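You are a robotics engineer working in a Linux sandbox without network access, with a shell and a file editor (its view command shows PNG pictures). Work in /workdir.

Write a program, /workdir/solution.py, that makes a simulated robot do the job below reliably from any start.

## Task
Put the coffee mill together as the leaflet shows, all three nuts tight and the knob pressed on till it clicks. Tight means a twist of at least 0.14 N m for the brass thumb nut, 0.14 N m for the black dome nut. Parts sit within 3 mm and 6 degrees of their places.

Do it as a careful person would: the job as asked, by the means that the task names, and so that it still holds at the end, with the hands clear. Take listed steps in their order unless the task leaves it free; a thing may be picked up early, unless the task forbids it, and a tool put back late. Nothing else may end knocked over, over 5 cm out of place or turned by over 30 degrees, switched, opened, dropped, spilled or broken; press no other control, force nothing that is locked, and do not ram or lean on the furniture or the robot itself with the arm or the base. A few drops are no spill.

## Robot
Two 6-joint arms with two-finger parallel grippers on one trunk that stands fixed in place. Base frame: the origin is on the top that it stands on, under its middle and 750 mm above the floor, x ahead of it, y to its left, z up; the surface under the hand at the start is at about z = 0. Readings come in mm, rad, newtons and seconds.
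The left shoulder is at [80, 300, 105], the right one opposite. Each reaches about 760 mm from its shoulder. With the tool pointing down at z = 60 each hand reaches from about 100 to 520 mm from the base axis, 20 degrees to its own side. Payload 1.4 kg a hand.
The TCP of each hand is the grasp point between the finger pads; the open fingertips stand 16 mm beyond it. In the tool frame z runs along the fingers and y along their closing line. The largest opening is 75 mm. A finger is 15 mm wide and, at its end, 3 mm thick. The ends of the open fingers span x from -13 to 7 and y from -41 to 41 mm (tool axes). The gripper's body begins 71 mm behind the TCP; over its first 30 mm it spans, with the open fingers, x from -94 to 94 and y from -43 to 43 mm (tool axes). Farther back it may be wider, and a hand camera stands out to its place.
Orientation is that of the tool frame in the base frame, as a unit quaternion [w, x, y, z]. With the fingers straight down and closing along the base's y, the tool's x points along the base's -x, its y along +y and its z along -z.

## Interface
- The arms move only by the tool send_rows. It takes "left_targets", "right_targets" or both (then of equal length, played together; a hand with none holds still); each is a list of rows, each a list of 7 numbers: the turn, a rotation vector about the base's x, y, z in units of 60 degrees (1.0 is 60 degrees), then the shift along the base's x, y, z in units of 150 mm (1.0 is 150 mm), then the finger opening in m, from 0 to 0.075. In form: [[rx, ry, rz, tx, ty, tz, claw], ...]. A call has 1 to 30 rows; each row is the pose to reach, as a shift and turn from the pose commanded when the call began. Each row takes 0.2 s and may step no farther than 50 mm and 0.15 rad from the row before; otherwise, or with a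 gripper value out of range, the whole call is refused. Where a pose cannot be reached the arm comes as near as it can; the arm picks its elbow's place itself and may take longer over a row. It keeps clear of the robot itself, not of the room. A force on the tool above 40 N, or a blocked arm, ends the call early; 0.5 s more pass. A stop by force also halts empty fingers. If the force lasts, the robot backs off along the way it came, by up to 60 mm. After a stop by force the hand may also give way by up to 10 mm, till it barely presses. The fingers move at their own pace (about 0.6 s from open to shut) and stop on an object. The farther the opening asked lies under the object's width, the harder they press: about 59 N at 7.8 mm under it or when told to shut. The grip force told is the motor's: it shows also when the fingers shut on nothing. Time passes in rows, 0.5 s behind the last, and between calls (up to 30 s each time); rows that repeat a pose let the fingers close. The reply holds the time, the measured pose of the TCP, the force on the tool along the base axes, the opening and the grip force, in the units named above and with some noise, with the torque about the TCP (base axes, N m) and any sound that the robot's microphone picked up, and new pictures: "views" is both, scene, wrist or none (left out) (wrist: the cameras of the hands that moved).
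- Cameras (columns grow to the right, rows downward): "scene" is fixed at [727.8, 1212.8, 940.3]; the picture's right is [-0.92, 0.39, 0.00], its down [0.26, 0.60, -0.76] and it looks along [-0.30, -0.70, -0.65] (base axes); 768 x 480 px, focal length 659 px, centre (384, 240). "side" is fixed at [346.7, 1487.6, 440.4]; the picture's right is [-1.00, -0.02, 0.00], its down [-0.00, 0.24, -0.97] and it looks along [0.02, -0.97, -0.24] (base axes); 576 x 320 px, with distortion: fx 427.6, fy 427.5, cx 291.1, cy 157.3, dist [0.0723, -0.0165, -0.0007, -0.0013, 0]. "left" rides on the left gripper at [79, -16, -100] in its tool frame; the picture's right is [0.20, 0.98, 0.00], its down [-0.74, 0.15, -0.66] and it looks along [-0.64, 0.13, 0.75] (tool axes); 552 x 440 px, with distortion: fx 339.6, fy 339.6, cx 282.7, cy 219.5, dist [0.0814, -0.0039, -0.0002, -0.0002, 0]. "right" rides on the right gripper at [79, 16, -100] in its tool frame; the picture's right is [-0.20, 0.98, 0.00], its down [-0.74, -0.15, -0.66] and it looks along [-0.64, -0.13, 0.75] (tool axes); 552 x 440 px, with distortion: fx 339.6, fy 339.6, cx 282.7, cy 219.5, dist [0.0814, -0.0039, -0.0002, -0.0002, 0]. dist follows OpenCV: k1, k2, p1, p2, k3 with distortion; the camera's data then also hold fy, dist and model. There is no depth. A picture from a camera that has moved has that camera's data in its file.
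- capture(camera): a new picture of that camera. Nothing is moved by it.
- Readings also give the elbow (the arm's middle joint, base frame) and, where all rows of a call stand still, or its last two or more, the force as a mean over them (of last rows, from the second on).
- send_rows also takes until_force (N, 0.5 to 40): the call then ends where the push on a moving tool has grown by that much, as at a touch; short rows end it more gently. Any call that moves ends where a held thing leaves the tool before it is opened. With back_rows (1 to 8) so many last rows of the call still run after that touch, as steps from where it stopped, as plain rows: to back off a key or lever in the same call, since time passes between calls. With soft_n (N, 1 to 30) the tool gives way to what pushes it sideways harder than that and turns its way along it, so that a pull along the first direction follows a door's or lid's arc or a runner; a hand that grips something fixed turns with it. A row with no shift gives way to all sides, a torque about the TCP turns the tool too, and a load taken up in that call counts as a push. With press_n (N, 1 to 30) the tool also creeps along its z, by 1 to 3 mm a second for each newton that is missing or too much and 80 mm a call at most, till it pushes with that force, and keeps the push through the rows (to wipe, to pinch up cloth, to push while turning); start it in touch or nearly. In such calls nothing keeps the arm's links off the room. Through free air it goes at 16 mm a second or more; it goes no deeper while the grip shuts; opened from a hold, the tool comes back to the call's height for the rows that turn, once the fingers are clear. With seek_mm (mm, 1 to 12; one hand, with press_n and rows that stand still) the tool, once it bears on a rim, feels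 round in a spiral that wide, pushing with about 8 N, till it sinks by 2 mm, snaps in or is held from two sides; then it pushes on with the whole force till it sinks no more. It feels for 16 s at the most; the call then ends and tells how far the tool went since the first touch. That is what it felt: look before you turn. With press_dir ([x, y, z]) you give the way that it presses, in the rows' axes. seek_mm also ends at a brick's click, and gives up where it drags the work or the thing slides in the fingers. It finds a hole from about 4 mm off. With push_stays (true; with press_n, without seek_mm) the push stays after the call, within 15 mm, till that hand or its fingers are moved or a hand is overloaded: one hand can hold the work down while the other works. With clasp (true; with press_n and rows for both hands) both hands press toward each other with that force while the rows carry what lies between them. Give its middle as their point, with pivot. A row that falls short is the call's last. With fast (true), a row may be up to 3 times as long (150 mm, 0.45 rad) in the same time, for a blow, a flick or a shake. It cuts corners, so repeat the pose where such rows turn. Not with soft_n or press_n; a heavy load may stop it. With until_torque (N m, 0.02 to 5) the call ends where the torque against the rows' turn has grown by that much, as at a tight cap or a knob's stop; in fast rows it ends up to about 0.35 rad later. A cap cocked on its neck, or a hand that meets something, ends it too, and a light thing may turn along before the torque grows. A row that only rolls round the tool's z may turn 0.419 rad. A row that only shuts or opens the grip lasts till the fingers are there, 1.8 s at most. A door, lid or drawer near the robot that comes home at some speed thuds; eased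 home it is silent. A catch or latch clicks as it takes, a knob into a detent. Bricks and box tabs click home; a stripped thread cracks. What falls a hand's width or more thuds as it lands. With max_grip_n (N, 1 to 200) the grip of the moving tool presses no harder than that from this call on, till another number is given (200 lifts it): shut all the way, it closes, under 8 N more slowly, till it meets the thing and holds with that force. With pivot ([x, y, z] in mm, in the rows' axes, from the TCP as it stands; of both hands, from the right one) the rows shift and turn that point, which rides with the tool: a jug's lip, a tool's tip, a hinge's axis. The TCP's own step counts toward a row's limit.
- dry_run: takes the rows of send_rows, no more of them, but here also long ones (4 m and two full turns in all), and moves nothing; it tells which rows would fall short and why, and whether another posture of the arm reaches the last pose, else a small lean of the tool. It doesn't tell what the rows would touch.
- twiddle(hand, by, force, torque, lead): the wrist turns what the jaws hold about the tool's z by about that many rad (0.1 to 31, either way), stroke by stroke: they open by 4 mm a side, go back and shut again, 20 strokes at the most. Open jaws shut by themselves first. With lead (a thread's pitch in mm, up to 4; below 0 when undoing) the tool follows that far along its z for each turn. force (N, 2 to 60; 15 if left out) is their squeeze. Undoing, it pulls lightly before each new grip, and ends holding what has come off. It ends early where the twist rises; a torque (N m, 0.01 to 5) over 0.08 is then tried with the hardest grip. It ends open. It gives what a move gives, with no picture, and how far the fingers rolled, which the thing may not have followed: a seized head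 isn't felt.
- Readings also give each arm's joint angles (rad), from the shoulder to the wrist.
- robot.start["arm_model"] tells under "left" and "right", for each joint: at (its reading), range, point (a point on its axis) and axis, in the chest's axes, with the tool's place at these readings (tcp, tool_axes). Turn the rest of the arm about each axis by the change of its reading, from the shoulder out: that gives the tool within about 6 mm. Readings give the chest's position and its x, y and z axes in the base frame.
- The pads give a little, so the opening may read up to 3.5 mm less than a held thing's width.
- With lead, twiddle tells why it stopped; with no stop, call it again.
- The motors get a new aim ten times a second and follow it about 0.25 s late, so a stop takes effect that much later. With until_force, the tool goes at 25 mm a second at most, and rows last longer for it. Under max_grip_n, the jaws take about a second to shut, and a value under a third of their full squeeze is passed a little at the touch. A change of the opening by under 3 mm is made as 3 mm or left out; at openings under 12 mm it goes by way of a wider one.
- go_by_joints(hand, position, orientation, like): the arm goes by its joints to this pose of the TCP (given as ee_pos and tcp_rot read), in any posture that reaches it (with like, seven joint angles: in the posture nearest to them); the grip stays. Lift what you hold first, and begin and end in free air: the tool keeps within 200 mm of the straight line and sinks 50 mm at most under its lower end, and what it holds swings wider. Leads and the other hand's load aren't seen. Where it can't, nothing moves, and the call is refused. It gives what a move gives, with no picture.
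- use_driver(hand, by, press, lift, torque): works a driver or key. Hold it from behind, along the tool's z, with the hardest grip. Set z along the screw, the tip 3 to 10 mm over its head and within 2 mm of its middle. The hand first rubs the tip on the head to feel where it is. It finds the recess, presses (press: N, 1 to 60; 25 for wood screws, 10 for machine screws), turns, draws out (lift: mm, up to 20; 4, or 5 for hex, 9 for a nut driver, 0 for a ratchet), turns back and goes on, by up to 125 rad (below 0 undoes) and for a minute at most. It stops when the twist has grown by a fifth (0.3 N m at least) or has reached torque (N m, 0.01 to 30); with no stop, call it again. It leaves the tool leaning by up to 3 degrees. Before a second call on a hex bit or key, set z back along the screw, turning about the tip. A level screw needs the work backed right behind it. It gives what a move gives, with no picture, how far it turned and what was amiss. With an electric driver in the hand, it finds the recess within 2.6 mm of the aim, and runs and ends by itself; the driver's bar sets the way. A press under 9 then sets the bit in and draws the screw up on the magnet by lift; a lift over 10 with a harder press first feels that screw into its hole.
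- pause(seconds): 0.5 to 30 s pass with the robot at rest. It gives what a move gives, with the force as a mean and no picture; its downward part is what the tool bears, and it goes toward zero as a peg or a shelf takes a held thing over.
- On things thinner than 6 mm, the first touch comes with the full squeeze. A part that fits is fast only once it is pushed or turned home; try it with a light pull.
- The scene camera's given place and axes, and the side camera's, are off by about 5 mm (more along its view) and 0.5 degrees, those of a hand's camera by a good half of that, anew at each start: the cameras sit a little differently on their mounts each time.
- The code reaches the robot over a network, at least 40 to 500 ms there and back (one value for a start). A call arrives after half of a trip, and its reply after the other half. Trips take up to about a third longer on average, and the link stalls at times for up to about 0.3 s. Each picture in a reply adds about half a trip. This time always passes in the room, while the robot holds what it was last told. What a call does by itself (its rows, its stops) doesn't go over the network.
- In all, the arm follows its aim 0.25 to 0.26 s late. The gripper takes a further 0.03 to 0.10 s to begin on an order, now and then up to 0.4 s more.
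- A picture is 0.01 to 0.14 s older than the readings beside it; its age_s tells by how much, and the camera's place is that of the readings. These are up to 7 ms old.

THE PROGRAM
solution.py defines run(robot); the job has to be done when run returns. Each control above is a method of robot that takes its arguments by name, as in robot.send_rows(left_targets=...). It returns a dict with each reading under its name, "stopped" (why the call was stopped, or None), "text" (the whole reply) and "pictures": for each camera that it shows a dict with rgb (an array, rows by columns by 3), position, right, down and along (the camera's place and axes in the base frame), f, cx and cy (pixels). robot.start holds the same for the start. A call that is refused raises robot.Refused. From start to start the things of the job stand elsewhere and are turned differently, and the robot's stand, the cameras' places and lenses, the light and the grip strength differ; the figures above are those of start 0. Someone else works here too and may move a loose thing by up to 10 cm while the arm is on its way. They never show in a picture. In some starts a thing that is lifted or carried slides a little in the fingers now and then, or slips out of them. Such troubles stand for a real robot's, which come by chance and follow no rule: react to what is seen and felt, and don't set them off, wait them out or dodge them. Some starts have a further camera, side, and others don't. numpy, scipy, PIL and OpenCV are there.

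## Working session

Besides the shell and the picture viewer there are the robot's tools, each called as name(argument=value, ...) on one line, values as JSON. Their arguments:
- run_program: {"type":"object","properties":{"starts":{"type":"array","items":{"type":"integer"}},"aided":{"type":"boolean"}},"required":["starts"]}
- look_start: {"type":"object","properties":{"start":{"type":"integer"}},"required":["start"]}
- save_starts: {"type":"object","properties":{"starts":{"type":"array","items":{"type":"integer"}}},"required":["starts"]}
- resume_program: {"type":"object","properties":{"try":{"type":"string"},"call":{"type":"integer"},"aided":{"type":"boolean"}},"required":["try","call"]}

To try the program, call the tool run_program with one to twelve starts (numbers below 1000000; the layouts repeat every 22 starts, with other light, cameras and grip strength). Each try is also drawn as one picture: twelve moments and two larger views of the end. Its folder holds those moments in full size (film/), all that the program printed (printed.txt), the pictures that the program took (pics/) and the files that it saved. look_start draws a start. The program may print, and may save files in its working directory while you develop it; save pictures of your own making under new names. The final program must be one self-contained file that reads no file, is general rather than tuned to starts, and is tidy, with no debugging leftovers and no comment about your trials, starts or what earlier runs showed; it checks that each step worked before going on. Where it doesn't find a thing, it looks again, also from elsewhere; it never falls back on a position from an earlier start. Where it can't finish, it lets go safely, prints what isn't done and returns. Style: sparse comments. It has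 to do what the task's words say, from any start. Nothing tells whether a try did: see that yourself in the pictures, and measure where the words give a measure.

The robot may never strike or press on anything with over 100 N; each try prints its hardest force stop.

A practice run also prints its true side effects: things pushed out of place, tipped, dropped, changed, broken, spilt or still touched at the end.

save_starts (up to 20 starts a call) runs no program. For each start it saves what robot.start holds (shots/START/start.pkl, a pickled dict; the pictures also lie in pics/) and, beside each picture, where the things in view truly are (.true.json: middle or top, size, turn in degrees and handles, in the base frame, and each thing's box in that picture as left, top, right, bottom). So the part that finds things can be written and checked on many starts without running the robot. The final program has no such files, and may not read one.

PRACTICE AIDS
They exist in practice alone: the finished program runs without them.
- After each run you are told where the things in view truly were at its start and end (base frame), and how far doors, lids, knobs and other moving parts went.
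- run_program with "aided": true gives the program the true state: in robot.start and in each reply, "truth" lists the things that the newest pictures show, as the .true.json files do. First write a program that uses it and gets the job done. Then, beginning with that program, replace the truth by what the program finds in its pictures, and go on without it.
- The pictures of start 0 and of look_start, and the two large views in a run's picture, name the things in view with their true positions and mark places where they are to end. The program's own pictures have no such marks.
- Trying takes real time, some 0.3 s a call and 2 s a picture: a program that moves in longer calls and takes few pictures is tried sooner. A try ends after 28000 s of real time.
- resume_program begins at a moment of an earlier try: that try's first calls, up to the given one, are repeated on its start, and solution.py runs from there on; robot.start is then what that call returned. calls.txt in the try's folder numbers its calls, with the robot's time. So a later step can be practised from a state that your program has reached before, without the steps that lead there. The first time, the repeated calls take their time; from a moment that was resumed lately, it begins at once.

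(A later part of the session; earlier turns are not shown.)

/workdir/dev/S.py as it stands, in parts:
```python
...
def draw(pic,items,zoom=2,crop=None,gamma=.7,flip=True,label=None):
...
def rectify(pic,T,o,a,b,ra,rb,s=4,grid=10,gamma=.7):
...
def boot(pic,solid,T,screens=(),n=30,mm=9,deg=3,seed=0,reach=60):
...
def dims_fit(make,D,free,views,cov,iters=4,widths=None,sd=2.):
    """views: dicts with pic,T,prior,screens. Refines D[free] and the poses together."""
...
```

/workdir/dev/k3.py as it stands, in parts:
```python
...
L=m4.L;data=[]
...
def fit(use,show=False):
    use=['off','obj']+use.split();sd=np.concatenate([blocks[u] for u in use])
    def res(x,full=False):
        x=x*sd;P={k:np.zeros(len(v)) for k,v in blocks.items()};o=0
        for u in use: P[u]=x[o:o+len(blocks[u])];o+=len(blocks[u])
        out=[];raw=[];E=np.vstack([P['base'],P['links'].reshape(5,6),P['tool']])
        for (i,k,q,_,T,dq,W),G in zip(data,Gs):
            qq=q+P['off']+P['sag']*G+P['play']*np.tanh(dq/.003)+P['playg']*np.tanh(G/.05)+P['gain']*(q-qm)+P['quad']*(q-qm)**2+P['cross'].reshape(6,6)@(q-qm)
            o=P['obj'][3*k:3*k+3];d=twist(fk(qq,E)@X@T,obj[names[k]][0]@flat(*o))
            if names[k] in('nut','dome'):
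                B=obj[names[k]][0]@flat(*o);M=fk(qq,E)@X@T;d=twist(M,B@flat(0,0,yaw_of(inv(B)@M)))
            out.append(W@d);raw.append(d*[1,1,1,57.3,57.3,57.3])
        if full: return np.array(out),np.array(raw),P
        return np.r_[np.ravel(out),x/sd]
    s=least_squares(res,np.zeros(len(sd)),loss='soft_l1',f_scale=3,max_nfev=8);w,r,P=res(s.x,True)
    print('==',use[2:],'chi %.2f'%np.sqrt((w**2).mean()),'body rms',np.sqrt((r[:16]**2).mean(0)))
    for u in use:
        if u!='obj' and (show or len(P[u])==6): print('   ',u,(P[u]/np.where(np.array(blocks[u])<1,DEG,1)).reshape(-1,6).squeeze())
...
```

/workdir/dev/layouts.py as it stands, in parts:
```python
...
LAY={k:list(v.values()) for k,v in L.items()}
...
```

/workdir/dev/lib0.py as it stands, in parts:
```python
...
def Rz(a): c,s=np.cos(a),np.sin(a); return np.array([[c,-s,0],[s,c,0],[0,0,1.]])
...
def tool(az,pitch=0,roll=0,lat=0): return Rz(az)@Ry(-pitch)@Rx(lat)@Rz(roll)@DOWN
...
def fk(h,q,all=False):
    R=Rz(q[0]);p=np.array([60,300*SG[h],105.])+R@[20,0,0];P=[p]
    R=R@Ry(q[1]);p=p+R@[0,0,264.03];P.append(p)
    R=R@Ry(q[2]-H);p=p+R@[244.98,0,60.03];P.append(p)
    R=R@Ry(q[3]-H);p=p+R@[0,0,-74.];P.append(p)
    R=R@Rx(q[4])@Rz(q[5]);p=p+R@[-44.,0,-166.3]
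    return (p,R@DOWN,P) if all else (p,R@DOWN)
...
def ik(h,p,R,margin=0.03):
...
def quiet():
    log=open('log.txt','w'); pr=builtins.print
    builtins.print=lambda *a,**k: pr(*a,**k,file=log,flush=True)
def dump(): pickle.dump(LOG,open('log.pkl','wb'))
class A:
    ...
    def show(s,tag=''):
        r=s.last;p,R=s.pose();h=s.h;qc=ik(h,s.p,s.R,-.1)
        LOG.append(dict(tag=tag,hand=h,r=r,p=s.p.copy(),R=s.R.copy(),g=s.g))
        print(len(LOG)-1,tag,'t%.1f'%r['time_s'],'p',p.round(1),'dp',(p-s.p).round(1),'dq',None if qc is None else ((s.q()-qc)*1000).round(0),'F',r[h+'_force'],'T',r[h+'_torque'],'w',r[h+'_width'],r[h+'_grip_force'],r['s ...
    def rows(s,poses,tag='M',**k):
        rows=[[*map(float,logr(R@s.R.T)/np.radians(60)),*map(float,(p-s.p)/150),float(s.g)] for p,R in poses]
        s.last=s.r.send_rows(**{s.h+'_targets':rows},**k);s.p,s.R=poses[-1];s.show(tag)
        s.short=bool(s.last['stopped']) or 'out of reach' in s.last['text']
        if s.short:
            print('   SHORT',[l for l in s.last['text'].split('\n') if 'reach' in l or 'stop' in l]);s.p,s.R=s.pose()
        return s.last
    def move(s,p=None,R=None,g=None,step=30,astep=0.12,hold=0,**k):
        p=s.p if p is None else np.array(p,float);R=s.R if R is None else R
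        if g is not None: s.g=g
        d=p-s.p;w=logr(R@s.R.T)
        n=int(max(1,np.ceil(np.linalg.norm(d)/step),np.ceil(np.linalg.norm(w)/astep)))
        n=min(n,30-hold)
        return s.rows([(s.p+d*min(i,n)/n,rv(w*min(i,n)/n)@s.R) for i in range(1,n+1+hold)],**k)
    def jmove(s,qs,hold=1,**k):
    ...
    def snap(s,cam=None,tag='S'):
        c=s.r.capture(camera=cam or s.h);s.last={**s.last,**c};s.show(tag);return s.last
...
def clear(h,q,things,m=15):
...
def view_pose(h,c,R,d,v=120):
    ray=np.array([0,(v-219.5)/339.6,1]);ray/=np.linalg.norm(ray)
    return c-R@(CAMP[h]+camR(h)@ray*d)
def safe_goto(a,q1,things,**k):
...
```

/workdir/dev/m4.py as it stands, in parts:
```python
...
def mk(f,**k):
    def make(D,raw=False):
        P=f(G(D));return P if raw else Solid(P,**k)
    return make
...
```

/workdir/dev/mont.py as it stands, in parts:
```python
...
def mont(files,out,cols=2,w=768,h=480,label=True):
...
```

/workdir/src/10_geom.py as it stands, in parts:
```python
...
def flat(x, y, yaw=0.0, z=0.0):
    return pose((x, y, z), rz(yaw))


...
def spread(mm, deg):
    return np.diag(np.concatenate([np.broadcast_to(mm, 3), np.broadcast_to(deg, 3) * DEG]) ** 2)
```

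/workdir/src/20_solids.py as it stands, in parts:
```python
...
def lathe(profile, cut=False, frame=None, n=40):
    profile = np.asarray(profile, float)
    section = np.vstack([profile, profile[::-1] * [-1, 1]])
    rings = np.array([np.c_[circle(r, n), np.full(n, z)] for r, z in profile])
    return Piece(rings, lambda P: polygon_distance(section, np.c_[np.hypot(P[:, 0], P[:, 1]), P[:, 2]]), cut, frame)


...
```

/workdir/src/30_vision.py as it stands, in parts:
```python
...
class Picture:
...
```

```bash
cd /workdir/dev; python - <<'E'
s=open('k3.py').read()
s=s.replace("s=least_squares(res,np.zeros(len(sd)),loss='soft_l1',f_scale=3,max_nfev=8);w,r,P=res(s.x,True)","""x=np.zeros(len(sd))
    for it in range(3):
        r0=res(x);J=np.stack([(res(x+1e-4*e)-r0)*1e4 for e in np.eye(len(x))],1);d=0*x
        for _ in range(8):
            w=1/np.sqrt(1+((r0+J@d)/2)**2) if it else np.ones(len(r0));w[-len(x):]=1;d=-np.linalg.solve(J.T@(J*w[:,None]),J.T@(w*r0))
        x+=d
    w,r,P=res(x,True)""")
open('k3.py','w').write(s)
E
time python k3.py '' sag gain  base 'sag base' 'base gain' 'sag gain quad' 'base tool' 'sag links tool base' 'sag cross' 'sag base play playg'
```

```text
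== [] chi 9.06 body rms [4.53 2.53 5.37 0.6  0.55 0.14]
    off [-0.48 -0.67  0.11 -1.38  2.46  0.94]
== ['sag'] chi 7.23 body rms [3.4  2.14 2.07 0.56 0.23 0.14]
    off [-0.48 -2.46 -0.03 -0.97  2.55  0.85]
    sag [0.   0.22 0.02 0.93 1.41 0.  ]
== ['gain'] chi 6.27 body rms [3.09 2.62 2.48 0.66 0.28 0.42]
    off [-0.61 -1.09  0.21 -0.92  2.56  0.45]
    gain [ 0.99  1.59 -0.17 -1.05 -0.32 -0.06]
== ['base'] chi 4.58 body rms [2.49 2.32 3.25 0.43 0.46 0.15]
    off [-0.47  1.12 -0.25 -2.45  2.91  0.25]
    base [-11.22  -3.27   3.41  -0.11  -0.92  -0.17]
== ['sag', 'base'] chi 3.69 body rms [1.42 1.91 2.05 0.4  0.25 0.14]
    off [-0.55  0.47 -0.76 -2.2   3.    0.32]
    sag [0.   0.05 0.09 0.82 1.87 0.  ]
    base [-10.93  -2.89   2.97  -0.09  -0.95  -0.2 ]
== ['base', 'gain'] chi 3.77 body rms [1.6  2.06 1.93 0.4  0.25 0.1 ]
    off [-0.5   1.04 -0.78 -1.84  3.    0.36]
    base [-11.9   -3.84   2.01  -0.15  -0.97  -0.18]
    gain [-0.18  0.5   0.34 -0.67 -0.98 -0.03]
== ['sag', 'gain', 'quad'] chi 5.97 body rms [2.75 2.27 2.46 0.6  0.24 0.4 ]
    off [-0.4  -3.44  2.53 -1.14  2.9   0.61]
    sag [ 0.    0.36 -0.44  1.8   7.88  0.  ]
    gain [ 1.08 -1.13  0.01  0.47  4.04 -0.06]
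    quad [-0.27 -0.37  0.21 -0.43 -0.   -0.02]
== ['base', 'tool'] chi 3.46 body rms [1.09 0.92 1.66 0.38 0.4  0.14]
    off [-0.56  1.02 -0.11 -2.57  2.98  0.49]
    base [-10.85  -2.86   0.12  -0.19  -0.93  -0.2 ]
    tool [ 1.21  0.7  -5.59 -0.08  0.25 -0.19]
== ['sag', 'links', 'tool', 'base'] chi 2.80 body rms [0.78 0.69 1.05 0.35 0.23 0.12]
    off [-0.55  0.34 -0.89 -1.9   2.08  0.61]
    sag [0.   0.04 0.15 0.31 0.41 0.  ]
    links [[-7.7   0.87  0.23  0.28  0.05 -0.11]
 [ 0.52  0.85  0.31 -0.04 -0.14 -0.3 ]
 [ 5.01  0.86  0.77 -0.01 -0.3   0.06]
 [ 1.09  0.85 -0.82  0.33 -0.19 -0.  ]
 [ 1.09 -0.34  0.61  0.33  0.27  0.1 ]]
    tool [ 1.06  0.77 -3.86 -0.14  0.18 -0.24]
    base [-10.45  -2.79   0.21  -0.26  -0.9   -0.2 ]
== ['sag', 'cross'] chi 4.29 body rms [2.72 1.63 1.86 0.38 0.26 0.28]
    off [-0.44 -4.04  0.64 -1.4   2.43  0.41]
    sag [0.   0.38 0.07 0.06 0.58 0.  ]
    cross [[ 1.32 -1.17 -0.65 -0.36 -0.27  0.03]
 [ 0.43 -0.7   1.83  1.56 -0.35 -0.05]
 [ 0.03  1.74 -0.07 -0.82  0.33  0.11]
 [-0.06 -2.34 -0.43 -0.66 -0.56  0.03]
 [-0.49  0.11  0.07  0.55 -0.1  -0.12]
 [-0.22  1.57  1.78  0.4   1.41 -0.17]]
== ['sag', 'base', 'play', 'playg'] chi 3.65 body rms [1.49 1.86 2.17 0.41 0.26 0.11]
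    off [-0.54  0.46 -0.87 -2.05  3.03  0.36]
    sag [0.   0.05 0.09 0.69 1.47 0.  ]
    base [-10.9   -2.85   2.35  -0.09  -0.97  -0.19]
    play [ 0.05  0.03  0.01  0.07 -0.06 -0.03]
    playg [ 0.    0.02 -0.03  0.05  0.15  0.  ]
real	0m10.820s
user	0m11.831s
sys	0m0.060s
```

```bash
cd /workdir/dev
cat > m5.py <<'E'
from m4 import *
L7=pickle.load(open('../runs/007_start7/log.pkl','rb'))
D=dict(R=41,t=2.5,r=13,z=6,h=14,b=5.8);make=mk(lambda g:[lathe([(g.R,0),(g.R,g.t),(g.r,g.z),(g.r,g.h)]),rod(g.b,0,g.h,True)]);sol=make(D);V=[]
for i in range(2,11,2):
    h=L7[i]['hand'];pic=Picture(L7[i]['r']['pictures'][h]);T=boot(pic,sol,inv(pic.given)@flat(198,-95),n=40).T;V.append(dict(i=i,pic=pic,T=T,prior=T))
sol=dims_fit(make,D,list(D)[1:],V,spread(8,3),6)
ims=[draw(v['pic'],[(sol,v['T'])],400,12,label=v['i']) for v in V[:2]]
B=pickle.load(open('m3.pkl','rb'))
for i,(T,_) in B.items(): print(i,inv(T)[:3,3])
for i in sorted(B,key=lambda i:inv(B[i][0])[1,3]/inv(B[i][0])[2,3])[:2]:
    pic=Picture(L[i]['r']['pictures']['left']);ims+=[rectify(pic,B[i][0],(0,-66,0),(1,0,0),(0,0,1),(-80,80),(-10,100),4,10,.5),draw(pic,[],1.2,gamma=.5)]
mont(ims,'../view/a.png',3,640,440)
E
python m5.py
```

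```text
t=2.69(0.05) r=14.92(0.03) z=6.43(0.12) h=13.48(0.06) b=5.17(0.05)
scores [0.77 0.83 0.84 0.79 0.85]
50 [121.55 -72.73 227.53]
52 [ 69.98 -65.43 235.57]
54 [213.75  29.2  176.47]
56 [ 34.99 -56.14 257.76]
58 [148.61  -7.66 217.19]
60 [ 92.28 -20.72 236.72]
62 [  4.77  14.16 263.12]
64 [107.59  32.81 234.04]
66 [ 52.81  28.   243.16]
68 [ 24.52 113.9  236.06]
70 [-13.23  63.68 246.02]
72 [-47.78 115.42 216.11]
74 [-73.63  83.83 211.41]
76 [-78.59 152.45 192.8 ]
78 [-57.25   4.45 235.93]
80 [-102.02   50.16  228.9 ]
```

View /workdir/view/a.png

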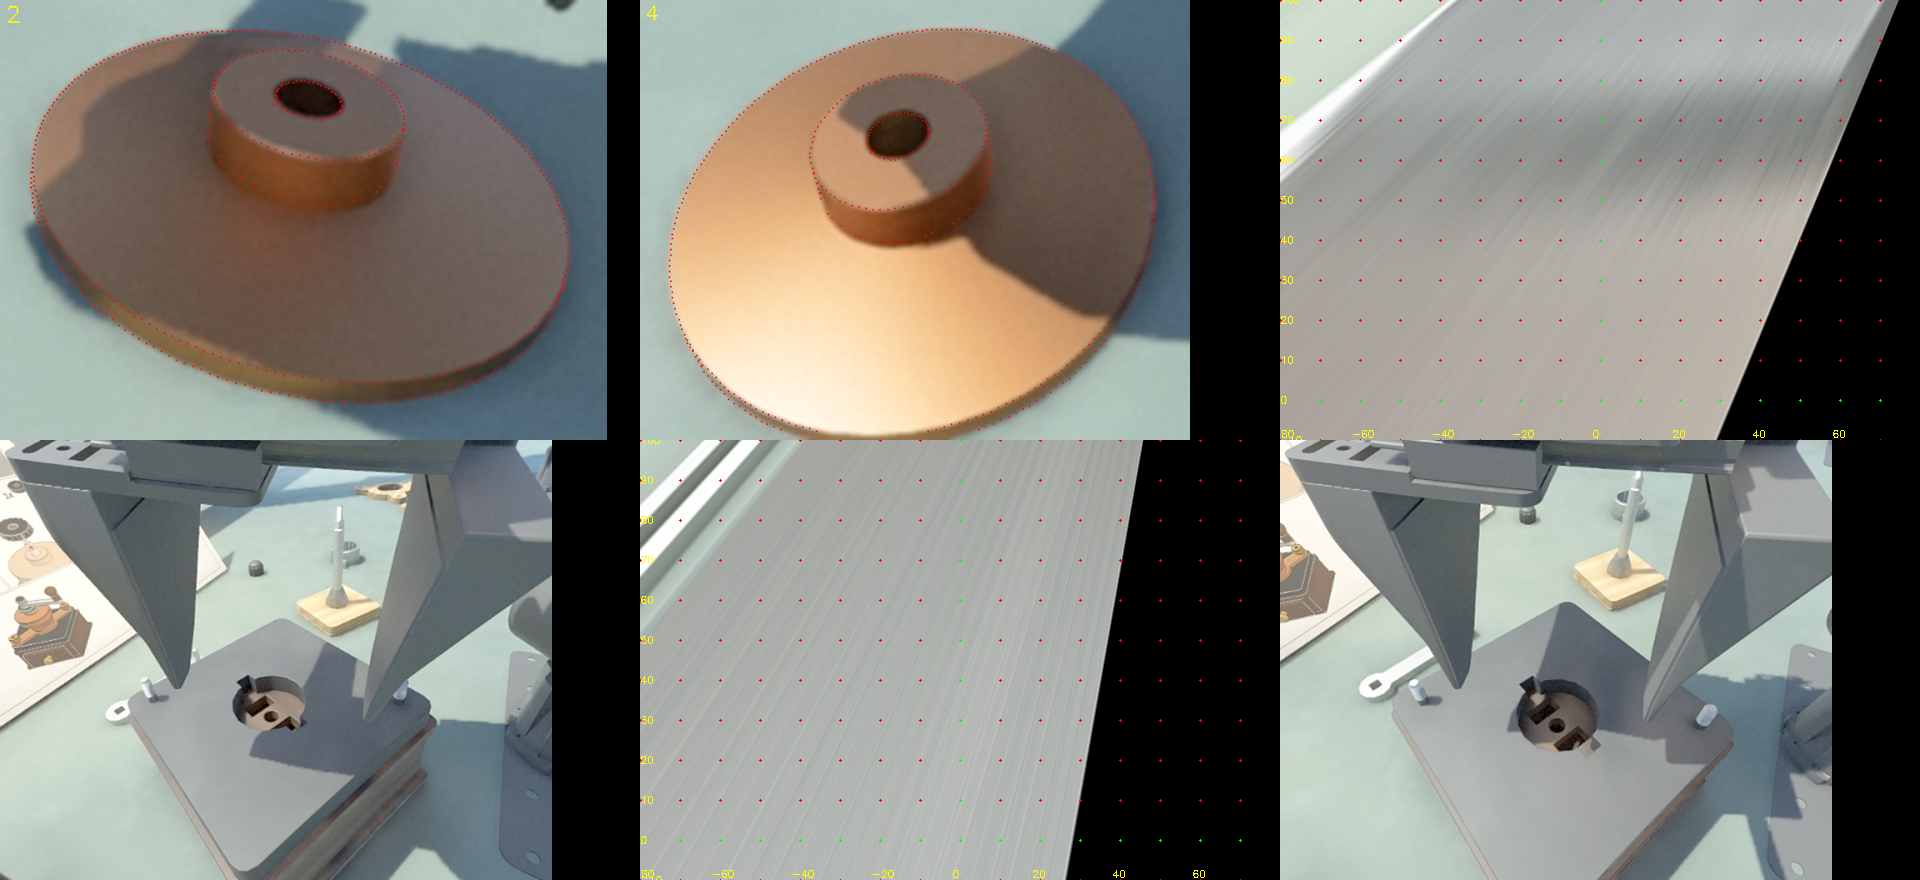

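```bash
cd /workdir/dev; python - <<'E'
import layouts,numpy as np,pickle
for k in range(22):
    b=[t for t in layouts.LAY[k] if t['name']=='coffee mill body'][0];x,y,_=b['centre'];az=np.degrees(np.arctan2(y-300,x-60))
    print(k,b['centre'][:2],b['yaw'],'r %.0f az %.0f front rel %.0f'%(np.hypot(x-60,y-300),az,(b['yaw']-90-az+180)%360-180))
L=pickle.load(open('../runs/008_start11/log.pkl','rb'));r=L[3]['r']
print({k:v for k,v in r.items() if k not in('pictures','truth','arm_model')});print({k:v for k,v in L[4]['r']['pictures']['left'].items() if k!='rgb'})
E
```

```text
0 [452.0, 196.0] -42.0 r 406 az -15 front rel -117
1 [243.0, 432.0] -3.0 r 226 az 36 front rel -129
2 [387.0, 228.0] -42.0 r 335 az -12 front rel -120
3 [282.0, 364.0] -11.0 r 231 az 16 front rel -117
4 [224.0, 349.0] -79.0 r 171 az 17 front rel 174
5 [393.0, 152.0] -143.0 r 364 az -24 front rel 151
6 [130.0, 463.0] 163.0 r 177 az 67 front rel 6
7 [295.0, 343.0] 75.0 r 239 az 10 front rel -25
8 [216.0, 375.0] 149.0 r 173 az 26 front rel 33
9 [290.0, 23.0] 57.0 r 360 az -50 front rel 17
10 [387.0, 111.0] -130.0 r 378 az -30 front rel 170
11 [225.0, 406.0] 158.0 r 196 az 33 front rel 35
12 [245.0, 439.0] -119.0 r 231 az 37 front rel 114
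13 [359.0, 165.0] 138.0 r 328 az -24 front rel 72
14 [294.0, 462.0] 84.0 r 285 az 35 front rel -41
15 [176.0, 16.0] -41.0 r 307 az -68 front rel -63
16 [381.0, 154.0] 3.0 r 353 az -24 front rel -63
17 [224.0, 350.0] 90.0 r 171 az 17 front rel -17
18 [132.0, 522.0] -161.0 r 233 az 72 front rel 37
19 [360.0, 249.0] -149.0 r 304 az -10 front rel 131
20 [315.0, 393.0] -85.0 r 271 az 20 front rel 165
21 [395.0, 213.0] 124.0 r 346 az -15 front rel 49
{'stopped': None, 'text': "time_s: 11.1\nleft_ee_pos: [316.3, 67.9, 52.2]\nleft_tcp_rot: [0.11, 0.814, 0.505, -0.264]\nleft_force: [-1.4, 0.2, -1.4]\nleft_mean force: [-1.87, 0.66, 0.72]\nleft_torque: [0.04, 0.0, 0.02]\nleft_width: 74.9\nleft_grip_force: 0.2\nleft_joint angles: [0.578, 0.344, 0.0, 1.724, 1.1, 0.993, -1.459]\nleft_elbow: [151.0, 240.1, 354.0]\nright_ee_pos: [395.3, -296.6, 120.4]\nright_tcp_rot: [-0.022, 0.0, 1.0, 0.003]\nright_force: [0.2, 0.0, 0.2]\nright_mean force: [0.15, 0.23, 0.33]\nright_torque: [0.02, -0.02, 0.02]\nright_width: 74.9\nright_grip_force: 0.1\nright_joint angles: [0.007, 0.464, 0.0, 1.278, 1.443, 1.566, 0.007]\nright_elbow: [198.0, -299.0, 341.0]\nleft joints allow a turn about the tool's z of: [0.524, -3.665]\nchest position: [-0.0, 0.1, 105.1]\nchest axes: [[1.0, 0.0, 0.0], [0.0, 1.0, 0.0], [0.0, 0.0, 1.0]]", 'time_s': 11.1, 'left_ee_pos': [316.3, 67.9, 52.2], 'left_tcp_rot': [0.11, 0.814, 0.505, -0.264], 'left_force': [-1.4, 0.2, -1.4], 'left_mean force': [-1.87, 0.66, 0.72], 'left_torque': [0.04, 0.0, 0.02], 'left_width': 74.9, 'left_grip_force': 0.2, 'left_joint angles': [0.578, 0.344, 0.0, 1.724, 1.1, 0.993, -1.459], 'left_elbow': [151.0, 240.1, 354.0], 'right_ee_pos': [395.3, -296.6, 120.4], 'right_tcp_rot': [-0.022, 0.0, 1.0, 0.003], 'right_force': [0.2, 0.0, 0.2], 'right_mean force': [0.15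, 0.23, 0.33], 'right_torque': [0.02, -0.02, 0.02], 'right_width': 74.9, 'right_grip_force': 0.1, 'right_joint angles': [0.007, 0.464, 0.0, 1.278, 1.443, 1.566, 0.007], 'right_elbow': [198.0, -299.0, 341.0], "left joints allow a turn about the tool's z of": [0.524, -3.665], 'chest position': [-0.0, 0.1, 105.1], 'chest axes': [[1.0, 0.0, 0.0], [0.0, 1.0, 0.0], [0.0, 0.0, 1.0]]}
{'position': array([361.2, 181.4,  94.5]), 'right': array([ 0.934 , -0.2994, -0.1951]), 'down': array([ 0.0853, -0.3433,  0.9353]), 'along': array([-0.347 , -0.8902, -0.2951]), 'f': 339.6, 'cx': 282.7, 'cy': 219.5, 'fy': 339.6, 'dist': array([ 0.0814, -0.0039, -0.0002, -0.0002,  0.    ]), 'model': 'radial', 'age_s': 0.077}
```

```bash
cd /workdir; cat > solution.py <<'E'
import sys; sys.path.insert(0,'/workdir/dev')
from lib0 import *
import layouts
def run(robot):
    quiet();a=A(robot,'left');th=layouts.LAY[20]
    try:
        a.move(a.p+[0,0,40],tool(0,.25))
        a.jmove([np.array([.3,-.1,1.3,1.1,0,0])])
        B=np.array([315,393,0.]);F=B+Rz(np.radians(-85))@[0,-66,35]
        for az,p,ro,la,d in((.35,.45,0,0,170),(.2,.3,.6,0,190),(.5,.3,-.6,0,190),(.35,.1,0,0,200),(.2,.5,.3,.3,190)):
            R=tool(az,p,ro,la);q=ik('left',view_pose('left',F,R,d,130),R)
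            if q is not None and clear('left',q,th,8): safe_goto(a,q,th);a.snap(tag='S front')
        q=ik('left',[330,200,170],tool(-.35,.3,.3));safe_goto(a,q,th)
        def go(qs,tag): a.rows([fk('left',x) for x in qs],tag)
        s=np.ones(6)
        for d in list(range(3,31,3))+list(range(27,-31,-3))+list(range(-27,1,3)): go([q+s*d/1000],'step %d'%d)
        go([q+.03],'big');go([q+.03],'again')
        a.last=robot.pause(seconds=5);a.show('pause5')
        rng=np.random.default_rng(0)
        for k in range(10):
            q1=q+rng.normal(size=6)*.02;go([q1],'plain')
            n=(8,12)[k%2];amp=np.array([8,8,10,15,15,15])/1000*(1,1.6)[k//5]
            go([q1+amp*(1-i/n)*(-1)**i for i in range(n+1) for _ in range(2)],'dither')
    finally: dump()
E
```

```text
(no output)
```

run_program(starts=[20], aided=true)

```text
start 20: the program ran to its end; ended at 106 s after 66 calls; force stops 0; side effects: none; picture: runs/010_start20/film.png
truly, at the start (base frame, mm): coffee mill body middle [315.0, 393.0, 47.0], turned -85.0 degrees; grounds drawer middle [118.0, 612.0, 21.0], turned 105.0 degrees; ring burr middle [145.0, 418.0, 11.0], turned 8.0 degrees; burr spindle middle [191.0, 220.0, 63.0], turned -96.0 degrees; copper hopper middle [203.0, 823.0, 23.0], turned 98.0 degrees; hopper lid middle [115.0, 81.0, 7.0], turned -93.0 degrees; grind wheel middle [133.0, -25.0, 5.0], turned 103.0 degrees; steel crank middle [321.0, 242.0, 12.0], turned -99.0 degrees; brass thumb nut middle [312.0, 871.0, 8.0], turned 175.0 degrees; brass thumb nut middle [234.0, 582.0, 8.0], turned -1.0 degrees; crank knob middle [351.0, 621.0, 13.0], turned -65.0 degrees; ring shelf middle [341.0, -270.0, 6.0], turned -90.0 degrees; wooden pillar middle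 [228.0, -280.0, 60.0], turned -90.0 degrees; wooden pillar middle [228.0, -330.0, 60.0], turned -90.0 degrees; wooden pillar middle [228.0, -380.0, 60.0], turned -90.0 degrees; leaflet middle [539.0, 467.0, 133.0], turned -84.0 degrees
truly, at the end (base frame, mm): coffee mill body middle [315.0, 393.0, 47.0], turned -85.0 degrees; grounds drawer middle [118.0, 612.0, 21.0], turned 105.0 degrees; ring burr middle [145.0, 418.0, 11.0], turned 8.0 degrees; burr spindle middle [191.0, 220.0, 63.0], turned -96.0 degrees; copper hopper middle [203.0, 823.0, 23.0], turned 98.0 degrees; hopper lid middle [115.0, 81.0, 7.0], turned -93.0 degrees; grind wheel middle [133.0, -25.0, 5.0], turned 103.0 degrees; steel crank middle [321.0, 242.0, 12.0], turned -99.0 degrees; brass thumb nut middle [312.0, 871.0, 8.0], turned 175.0 degrees; brass thumb nut middle [234.0, 582.0, 8.0], turned -1.0 degrees; black dome nut middle [326.0, -10.0, 10.0], turned -155.0 degrees; crank knob middle [351.0, 621.0, 13.0], turned -65.0 degrees; ring shelf middle [341.0, -270.0, 6.0], turned -90.0 degrees; wooden pillar middle [228.0, -280.0, 60.0], turned -90.0 degrees; wooden pillar middle [228.0, -330.0, 60.0], turned -90.0 degrees; wooden pillar middle [228.0, -380.0, 60.0], turned -90.0 degrees
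```

```bash
cd /workdir/dev; cut -c1-170 ../runs/010_start20/log.txt | sed -e 's/ p \[[^]]*\]//' ; cat > m6.py <<'E'
from m4 import *
L=pickle.load(open('../runs/010_start20/log.pkl','rb'))
D=dict(h=66,r=8,z0=63,z1=77,pr=22.4,nx=28.1,ny=5.15,s=52,sr=3,sz=93,br=4.64,w0=7.6,w1=17.3,wy=9.2,c=69.5,cz=55,w=66,pz=9.8,cr=5.7,zb=0)
exec('def make'+open('m3.py').read().split('def make')[1].split('body=make')[0])
body=make(D);ims=[]
for i,e in enumerate(L):
  if e['tag']=='S front':
    pic=Picture(e['r']['pictures']['left']);f=boot(pic,body,inv(pic.given)@flat(315,393,-85*DEG),n=50);print(i,f.score)
    ims+=[draw(pic,[(body,f.T)],1.2,gamma=.5),rectify(pic,f.T,(0,-66,0),(1,0,0),(0,0,1),(-80,80),(-10,100),4,10,.5)]
mont(ims[:6],'../view/a.png',3,660,500)
E
python m6.py
```

```text
0 M t1.2 dp [1.4 1.4 0.7] dq [  6.  12. -17.  12.  -2.  -3.] F [2.1, -0.3, -0.1] T [0.04, -0.02, 0.06] w 75.1 0.1 
1 M t3.2 dp [-1.7 -0.5 -4.1] dq [-2. -1. 11.  5.  3.  2.] F [-1.0, 0.0, -2.9] T [0.01, -0.03, 0.01] w 75.1 0.0 
2 M t5.5 dp [1.7 0.7 0.1] dq [ 4. -2.  1. -7. -1. -3.] F [0.8, 1.4, 2.3] T [0.0, -0.02, 0.0] w 75.1 0.1 
3 step 3 t6.3 dp [-0.1 -0.3 -0.9] dq [-2. -1.  4. -3.  1.  1.] F [-1.6, 0.8, -1.2] T [-0.05, -0.03, -0.03] w 75.1 0.1 
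4 step 6 t7.2 dp [ 1.  -0.2  0.9] dq [ 0. -4.  1. -6. -0. -1.] F [-3.4, 0.5, -2.3] T [-0.03, 0.02, 0.06] w 75.1 0.0 
5 step 9 t8.0 dp [ 0.1 -1.4  0.4] dq [-5.  2. -2.  1. -0. -0.] F [-0.6, -0.5, -0.7] T [-0.02, 0.0, -0.03] w 75.1 0.0 
6 step 12 t9.0 dp [ 0.1 -0.9  1.3] dq [-2.  0. -5.  3. -3. -0.] F [-5.1, 1.3, -4.5] T [0.04, -0.11, -0.04] w 75.1 0.1 
7 step 15 t9.8 dp [1.3 0.1 1.7] dq [ 2.  1. -7.  2. -0. -4.] F [-2.5, 0.2, -1.0] T [0.02, -0.07, 0.04] w 75.1 0.0 
8 step 18 t10.7 dp [ 0.8 -0.4  1.7] dq [ 0. -2. -4. -1. -3. -6.] F [1.7, -1.6, 1.8] T [0.0, 0.02, -0.03] w 75.1 0.0 
9 step 21 t11.5 dp [ 1.1 -0.2  1.9] dq [-1.  0. -7.  1. -1. -9.] F [-0.2, 0.2, 0.9] T [-0.03, -0.02, -0.08] w 75.1 0.0 
10 step 24 t12.3 dp [ 1.1 -0.1  1.2] dq [ 1.  1. -7.  0. -1. -5.] F [-2.0, -0.9, -2.4] T [-0.03, -0.04, 0.01] w 75.1 0.0 
11 step 27 t13.2 dp [ 1.1 -0.5  0.9] dq [ 0.  3. -6.  2. -0. -6.] F [-1.0, 0.9, 0.0] T [-0.05, -0.02, -0.01] w 75.1 0.0 
12 step 30 t14.2 dp [ 0.9 -0.7  2. ] dq [-3.  0. -8.  3. -0. -6.] F [1.8, 0.4, 2.1] T [-0.06, 0.04, -0.09] w 75.1 0.1 
13 step 27 t15.1 dp [-0.1  0.1  0.3] dq [-2.  3. -6.  7.  3. -1.] F [-0.5, 0.8, 0.2] T [-0.02, -0.01, -0.04] w 75.1 0.2 
14 step 24 t15.9 dp [-0.4  1.  -0.5] dq [ 0.  4. -3.  7.  5. -0.] F [1.1, 0.0, 0.0] T [-0.02, 0.03, -0.03] w 75.1 0.0 
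15 step 21 t16.7 dp [-0.7  1.  -1.3] dq [ 3.  4. -0.  5.  2. -0.] F [-0.3, 0.0, 0.9] T [0.02, 0.03, 0.04] w 75.1 0.1 
16 step 18 t17.6 dp [-1.1  1.1 -1.8] dq [ 0.  8. -1.  8.  5.  3.] F [-1.3, 1.3, -1.1] T [0.0, 0.0, -0.02] w 75.1 0.0 
17 step 15 t18.4 dp [-0.5  1.2 -2.3] dq [ 2.  6. -0.  5.  5.  4.] F [-3.0, 1.4, -4.5] T [0.03, -0.03, -0.05] w 75.1 0.0 
18 step 12 t19.3 dp [-0.4  1.5 -3.1] dq [1. 7. 3. 3. 6. 7.] F [-1.4, 1.1, -2.2] T [-0.01, 0.01, 0.0] w 75.1 0.0 
19 step 9 t20.1 dp [-0.7  1.3 -2.8] dq [2. 5. 5. 1. 4. 3.] F [-0.4, 0.7, 0.0] T [-0.01, 0.01, 0.05] w 75.1 0.0 
20 step 6 t20.9 dp [-0.2  2.3 -2. ] dq [5. 5. 1. 6. 5. 5.] F [-0.2, 0.3, -0.7] T [0.07, 0.0, 0.03] w 75.1 0.1 
21 step 3 t21.8 dp [-0.3  1.9 -2.3] dq [ 3.  8. -0.  5.  5.  2.] F [-0.2, -0.7, -0.8] T [0.05, -0.01, 0.05] w 75.1 0.0 
22 step 0 t22.6 dp [-0.6  2.6 -2.3] dq [4. 7. 1. 8. 6. 4.] F [0.2, 0.1, -0.2] T [0.04, 0.0, 0.01] w 75.1 0.1 
23 step -3 t23.5 dp [-0.2  3.6 -2.3] dq [ 9.  8. -1.  8.  4. -2.] F [-4.7, 1.7, -4.6] T [0.02, -0.03, 0.07] w 75.1 0.0 
24 step -6 t24.3 dp [-0.2  2.6 -2.1] dq [7. 6. 1. 7. 5. 1.] F [-4.6, 1.7, -4.9] T [0.0, -0.04, 0.06] w 75.1 0.1 
25 step -9 t25.1 dp [-0.2  1.7 -2.1] dq [3. 6. 2. 3. 6. 4.] F [-1.2, -0.5, -0.4] T [0.02, -0.02, -0.02] w 75.1 0.0 
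26 step -12 t26.0 dp [-0.3  0.8 -1.9] dq [ 1.  7. -2.  6.  4.  2.] F [-0.3, 0.4, -2.1] T [0.01, -0.03, 0.03] w 75.1 0.1 
27 step -15 t26.8 dp [-1.1  1.4 -1.2] dq [2. 1. 3. 6. 3. 3.] F [1.4, -0.2, 1.7] T [0.02, 0.04, 0.03] w 75.1 0.1 
28 step -18 t27.7 dp [-0.7  1.4 -0.9] dq [ 1. -1.  2.  4.  6.  6.] F [0.5, 0.1, 1.6] T [0.01, 0.06, -0.03] w 75.1 0.0 
29 step -21 t28.5 dp [-1.5  1.3 -2. ] dq [-3.  2.  3.  7.  9.  4.] F [0.1, 0.7, -0.4] T [0.01, -0.03, 0.0] w 75.1 0.0 
30 step -24 t29.4 dp [-0.5  1.  -1.6] dq [-1.  3.  1.  4. 11.  7.] F [-1.2, 1.1, -2.5] T [-0.01, -0.01, 0.02] w 75.1 0.1 
31 step -27 t30.2 dp [-0.5  0.7 -1.8] dq [0. 6. 1. 6. 5. 8.] F [2.2, 0.3, 1.8] T [-0.05, 0.09, 0.04] w 75.1 0.0 
32 step -30 t31.0 dp [-0.9  0.8 -2.6] dq [1. 4. 4. 5. 3. 4.] F [0.0, 0.0, -2.1] T [0.05, 0.03, 0.07] w 75.1 0.1 
33 step -27 t31.9 dp [-1.2 -0.3 -0.7] dq [-2.  1.  1.  4.  1.  1.] F [-0.3, 0.3, -0.8] T [-0.01, 0.0, -0.03] w 75.1 0.1 
34 step -24 t32.7 dp [-0.7 -0.8  0.8] dq [-3.  0. -2.  3. -0. -0.] F [-4.7, 1.9, -4.2] T [-0.05, -0.06, -0.02] w 75.1 0.1 
35 step -21 t33.6 dp [-0.1 -0.8  2.1] dq [-4. -3. -5.  3.  2. -0.] F [0.0, 1.2, -0.8] T [-0.02, 0.03, -0.02] w 75.1 0.0 
36 step -18 t34.4 dp [-0.2  0.6  2. ] dq [ 3. -6. -1.  0. -2. -3.] F [0.9, -0.8, 1.7] T [-0.03, 0.02, 0.03] w 75.1 0.1 
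37 step -15 t35.2 dp [-0.3  0.1  2.3] dq [ 2. -8. -1.  1. -4. -2.] F [-0.4, -1.2, 1.0] T [0.02, 0.03, 0.0] w 75.1 0.0 
38 step -12 t36.1 dp [-0.1 -0.3  1.2] dq [ 1. -2. -4.  5. -3. -5.] F [2.1, -0.7, 1.0] T [0.03, 0.07, -0.03] w 75.1 0.0 
39 step -9 t36.9 dp [-0.8 -0.5  0.4] dq [-1. -1. -0.  2. -4. -7.] F [-4.7, 2.8, -4.4] T [0.01, -0.06, -0.03] w 75.1 0.1 
40 step -6 t37.8 dp [ 0.2 -0.5  1.4] dq [ 0. -3. -3.  0. -4. -8.] F [-0.3, -2.0, 0.3] T [-0.01, -0.08, 0.03] w 75.1 0.1 
41 step -3 t38.6 dp [0.5 0.6 0.9] dq [ 4. -4.  1. -4. -3. -6.] F [1.3, -1.1, 3.1] T [0.05, 0.07, 0.08] w 75.1 0.0 
42 step 0 t39.5 dp [ 0.7 -0.2  1. ] dq [ 1. -3. -0. -4. -3. -7.] F [0.5, 0.0, 1.1] T [-0.01, 0.0, -0.05] w 75.1 0.1 
43 big t40.3 dp [1.3 0.5 0.2] dq [  2.  -4.   3.  -6.  -3. -11.] F [4.8, -1.5, 3.4] T [-0.02, 0.08, -0.02] w 75.1 0.0 
44 again t41.1 dp [ 0.9  0.3 -0.2] dq [  2.  -2.   3.  -6.  -3. -11.] F [0.2, -0.1, 0.9] T [-0.03, 0.0, 0.0] w 75.1 0.1 
45 pause5 t46.8 dp [ 0.8  0.4 -0.3] dq [  2.  -2.   5.  -6.  -3. -11.] F [-0.1, -1.0, 0.4] T [-0.03, -0.01, -0.03] w 75.1 0.1 
46 plain t47.6 dp [-1.2  0.9 -4.3] dq [-1. -0. 15. -6.  7.  5.] F [-3.0, 2.3, -2.6] T [0.04, 0.05, -0.01] w 75.1 0.1 
47 dither t51.9 dp [ 0.2 -0.6 -0.3] dq [-3.  5. -3.  3.  2.  2.] F [-0.3, 0.1, -0.1] T [-0.01, 0.01, -0.02] w 75.1 0.0 
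48 plain t52.7 dp [-2.6  0.1 -0.3] dq [-2. -5.  5.  5.  2.  8.] F [-1.6, -0.4, -0.1] T [0.02, 0.05, -0.02] w 75.1 0.0 
49 dither t58.5 dp [ 0.6 -0.7 -0.6] dq [-2.  4. -4.  2.  2.  3.] F [-4.0, 1.8, -3.5] T [-0.08, -0.04, -0.01] w 75.1 0.0 
50 plain t59.4 dp [ 2.   0.1 -3.3] dq [ 4. 10.  4. -6. -3.  1.] F [0.8, 1.5, -3.1] T [-0.03, -0.06, -0.04] w 75.1 0.1 
51 dither t63.6 dp [ 1.2  0.3 -0.3] dq [ 1.  5. -3.  1.  2. -1.] F [0.2, 0.1, -1.0] T [-0.01, 0.0, -0.01] w 75.1 0.0 
52 plain t64.5 dp [ 2.2 -0.7  1.6] dq [ -2.   5. -12.   2.   1.  -3.] F [-1.1, 0.2, 0.1] T [-0.01, -0.04, -0.07] w 75.1 0.1 
53 dither t70.3 dp [-0.3 -1.  -1.6] dq [-4.  0.  5. -5.  1.  4.] F [-2.8, 1.4, -3.2] T [-0.01, 0.06, -0.04] w 75.1 0.0 
54 plain t71.1 dp [-2.4 -1.8 -3.8] dq [-7.  5. 10.  3.  1.  6.] F [-2.1, -0.1, -2.6] T [-0.01, -0.05, 0.0] w 75.1 0.1 
55 dither t75.4 dp [-0.2 -0.  -1.2] dq [-1.  2.  1.  1.  3.  2.] F [3.0, -1.9, 1.4] T [0.01, -0.02, 0.04] w 75.1 0.0 
56 plain t76.2 dp [ 1.7 -0.1  0.9] dq [ 2.  5. -8. -1. -1.  2.] F [-0.3, 0.3, -1.3] T [-0.04, -0.07, -0.03] w 75.1 0.0 
57 dither t82.1 dp [ 0.1 -0.8 -0.8] dq [-2.  3.  1. -1. -1. -0.] F [0.3, -1.1, 1.1] T [-0.02, 0.01, 0.02] w 75.1 0.0 
58 plain t82.9 dp [ 0.9 -0.4  1.1] dq [-4. -0. -4. -1.  5. -4.] F [3.3, -2.5, 3.8] T [0.03, 0.02, -0.01] w 75.1 0.0 
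59 dither t87.1 dp [-0.3  0.6 -0.8] dq [ 2.  1.  1.  1. -1.  1.] F [0.3, -0.7, -1.3] T [0.0, -0.03, 0.04] w 75.1 0.0 
60 plain t88.0 dp [-1.9 -0.6  1.2] dq [-2.  1. -6. 11. -3.  1.] F [1.3, -2.0, 1.3] T [0.02, 0.04, -0.01] w 75.1 0.0 
61 dither t93.8 dp [ 0.5 -0.  -0.8] dq [ 0.  3.  1. -3.  0.  1.] F [0.2, -0.1, 0.2] T [-0.01, 0.0, 0.0] w 75.1 0.0 
62 plain t94.7 dp [-0.9 -0.5  0.3] dq [-6. -1. -0.  4.  8.  6.] F [-3.2, 0.2, -2.6] T [0.02, 0.01, 0.02] w 75.1 0.1 
63 dither t98.9 dp [ 0.1 -1.3 -1. ] dq [-6.  4. -0. -1.  2.  5.] F [-0.7, -0.1, -0.4] T [0.01, 0.0, 0.0] w 75.1 0.0 
64 plain t99.8 dp [ 1.8 -1.6 -1.1] dq [-5.  4. -1. -7.  4.  8.] F [-0.1, 0.3, -0.4] T [0.01, -0.09, 0.1] w 75.1 0.2 
65 dither t105.6 dp [-0.5  1.  -1.6] dq [ 1. -1.  6. -2.  3. -3.] F [-1.7, 0.8, -1.3] T [0.04, 0.01, 0.03] w 75.1 0.1 Traceback (most recent call last):
  File "/workdir/dev/m6.py", line 10, in <module>
    mont(ims[:6],'../view/a.png',3,660,500)
    ~~~~^^^^^^^^^^^^^^^^^^^^^^^^^^^^^^^^^^^
  File "/workdir/dev/mont.py", line 12, in mont
    cv2.imwrite(out,np.vstack([np.hstack(ims[i:i+cols]) for i in range(0,len(ims),cols)]))
                    ~~~~~~~~~^^^^^^^^^^^^^^^^^^^^^^^^^^^^^^^^^^^^^^^^^^^^^^^^^^^^^^^^^^^^
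    return _nx.concatenate(arrs, 0, dtype=dtype, casting=casting)
           ~~~~~~~~~~~~~~~^^^^^^^^^^^^^^^^^^^^^^^^^^^^^^^^^^^^^^^
ValueError: need at least one array to concatenate
```

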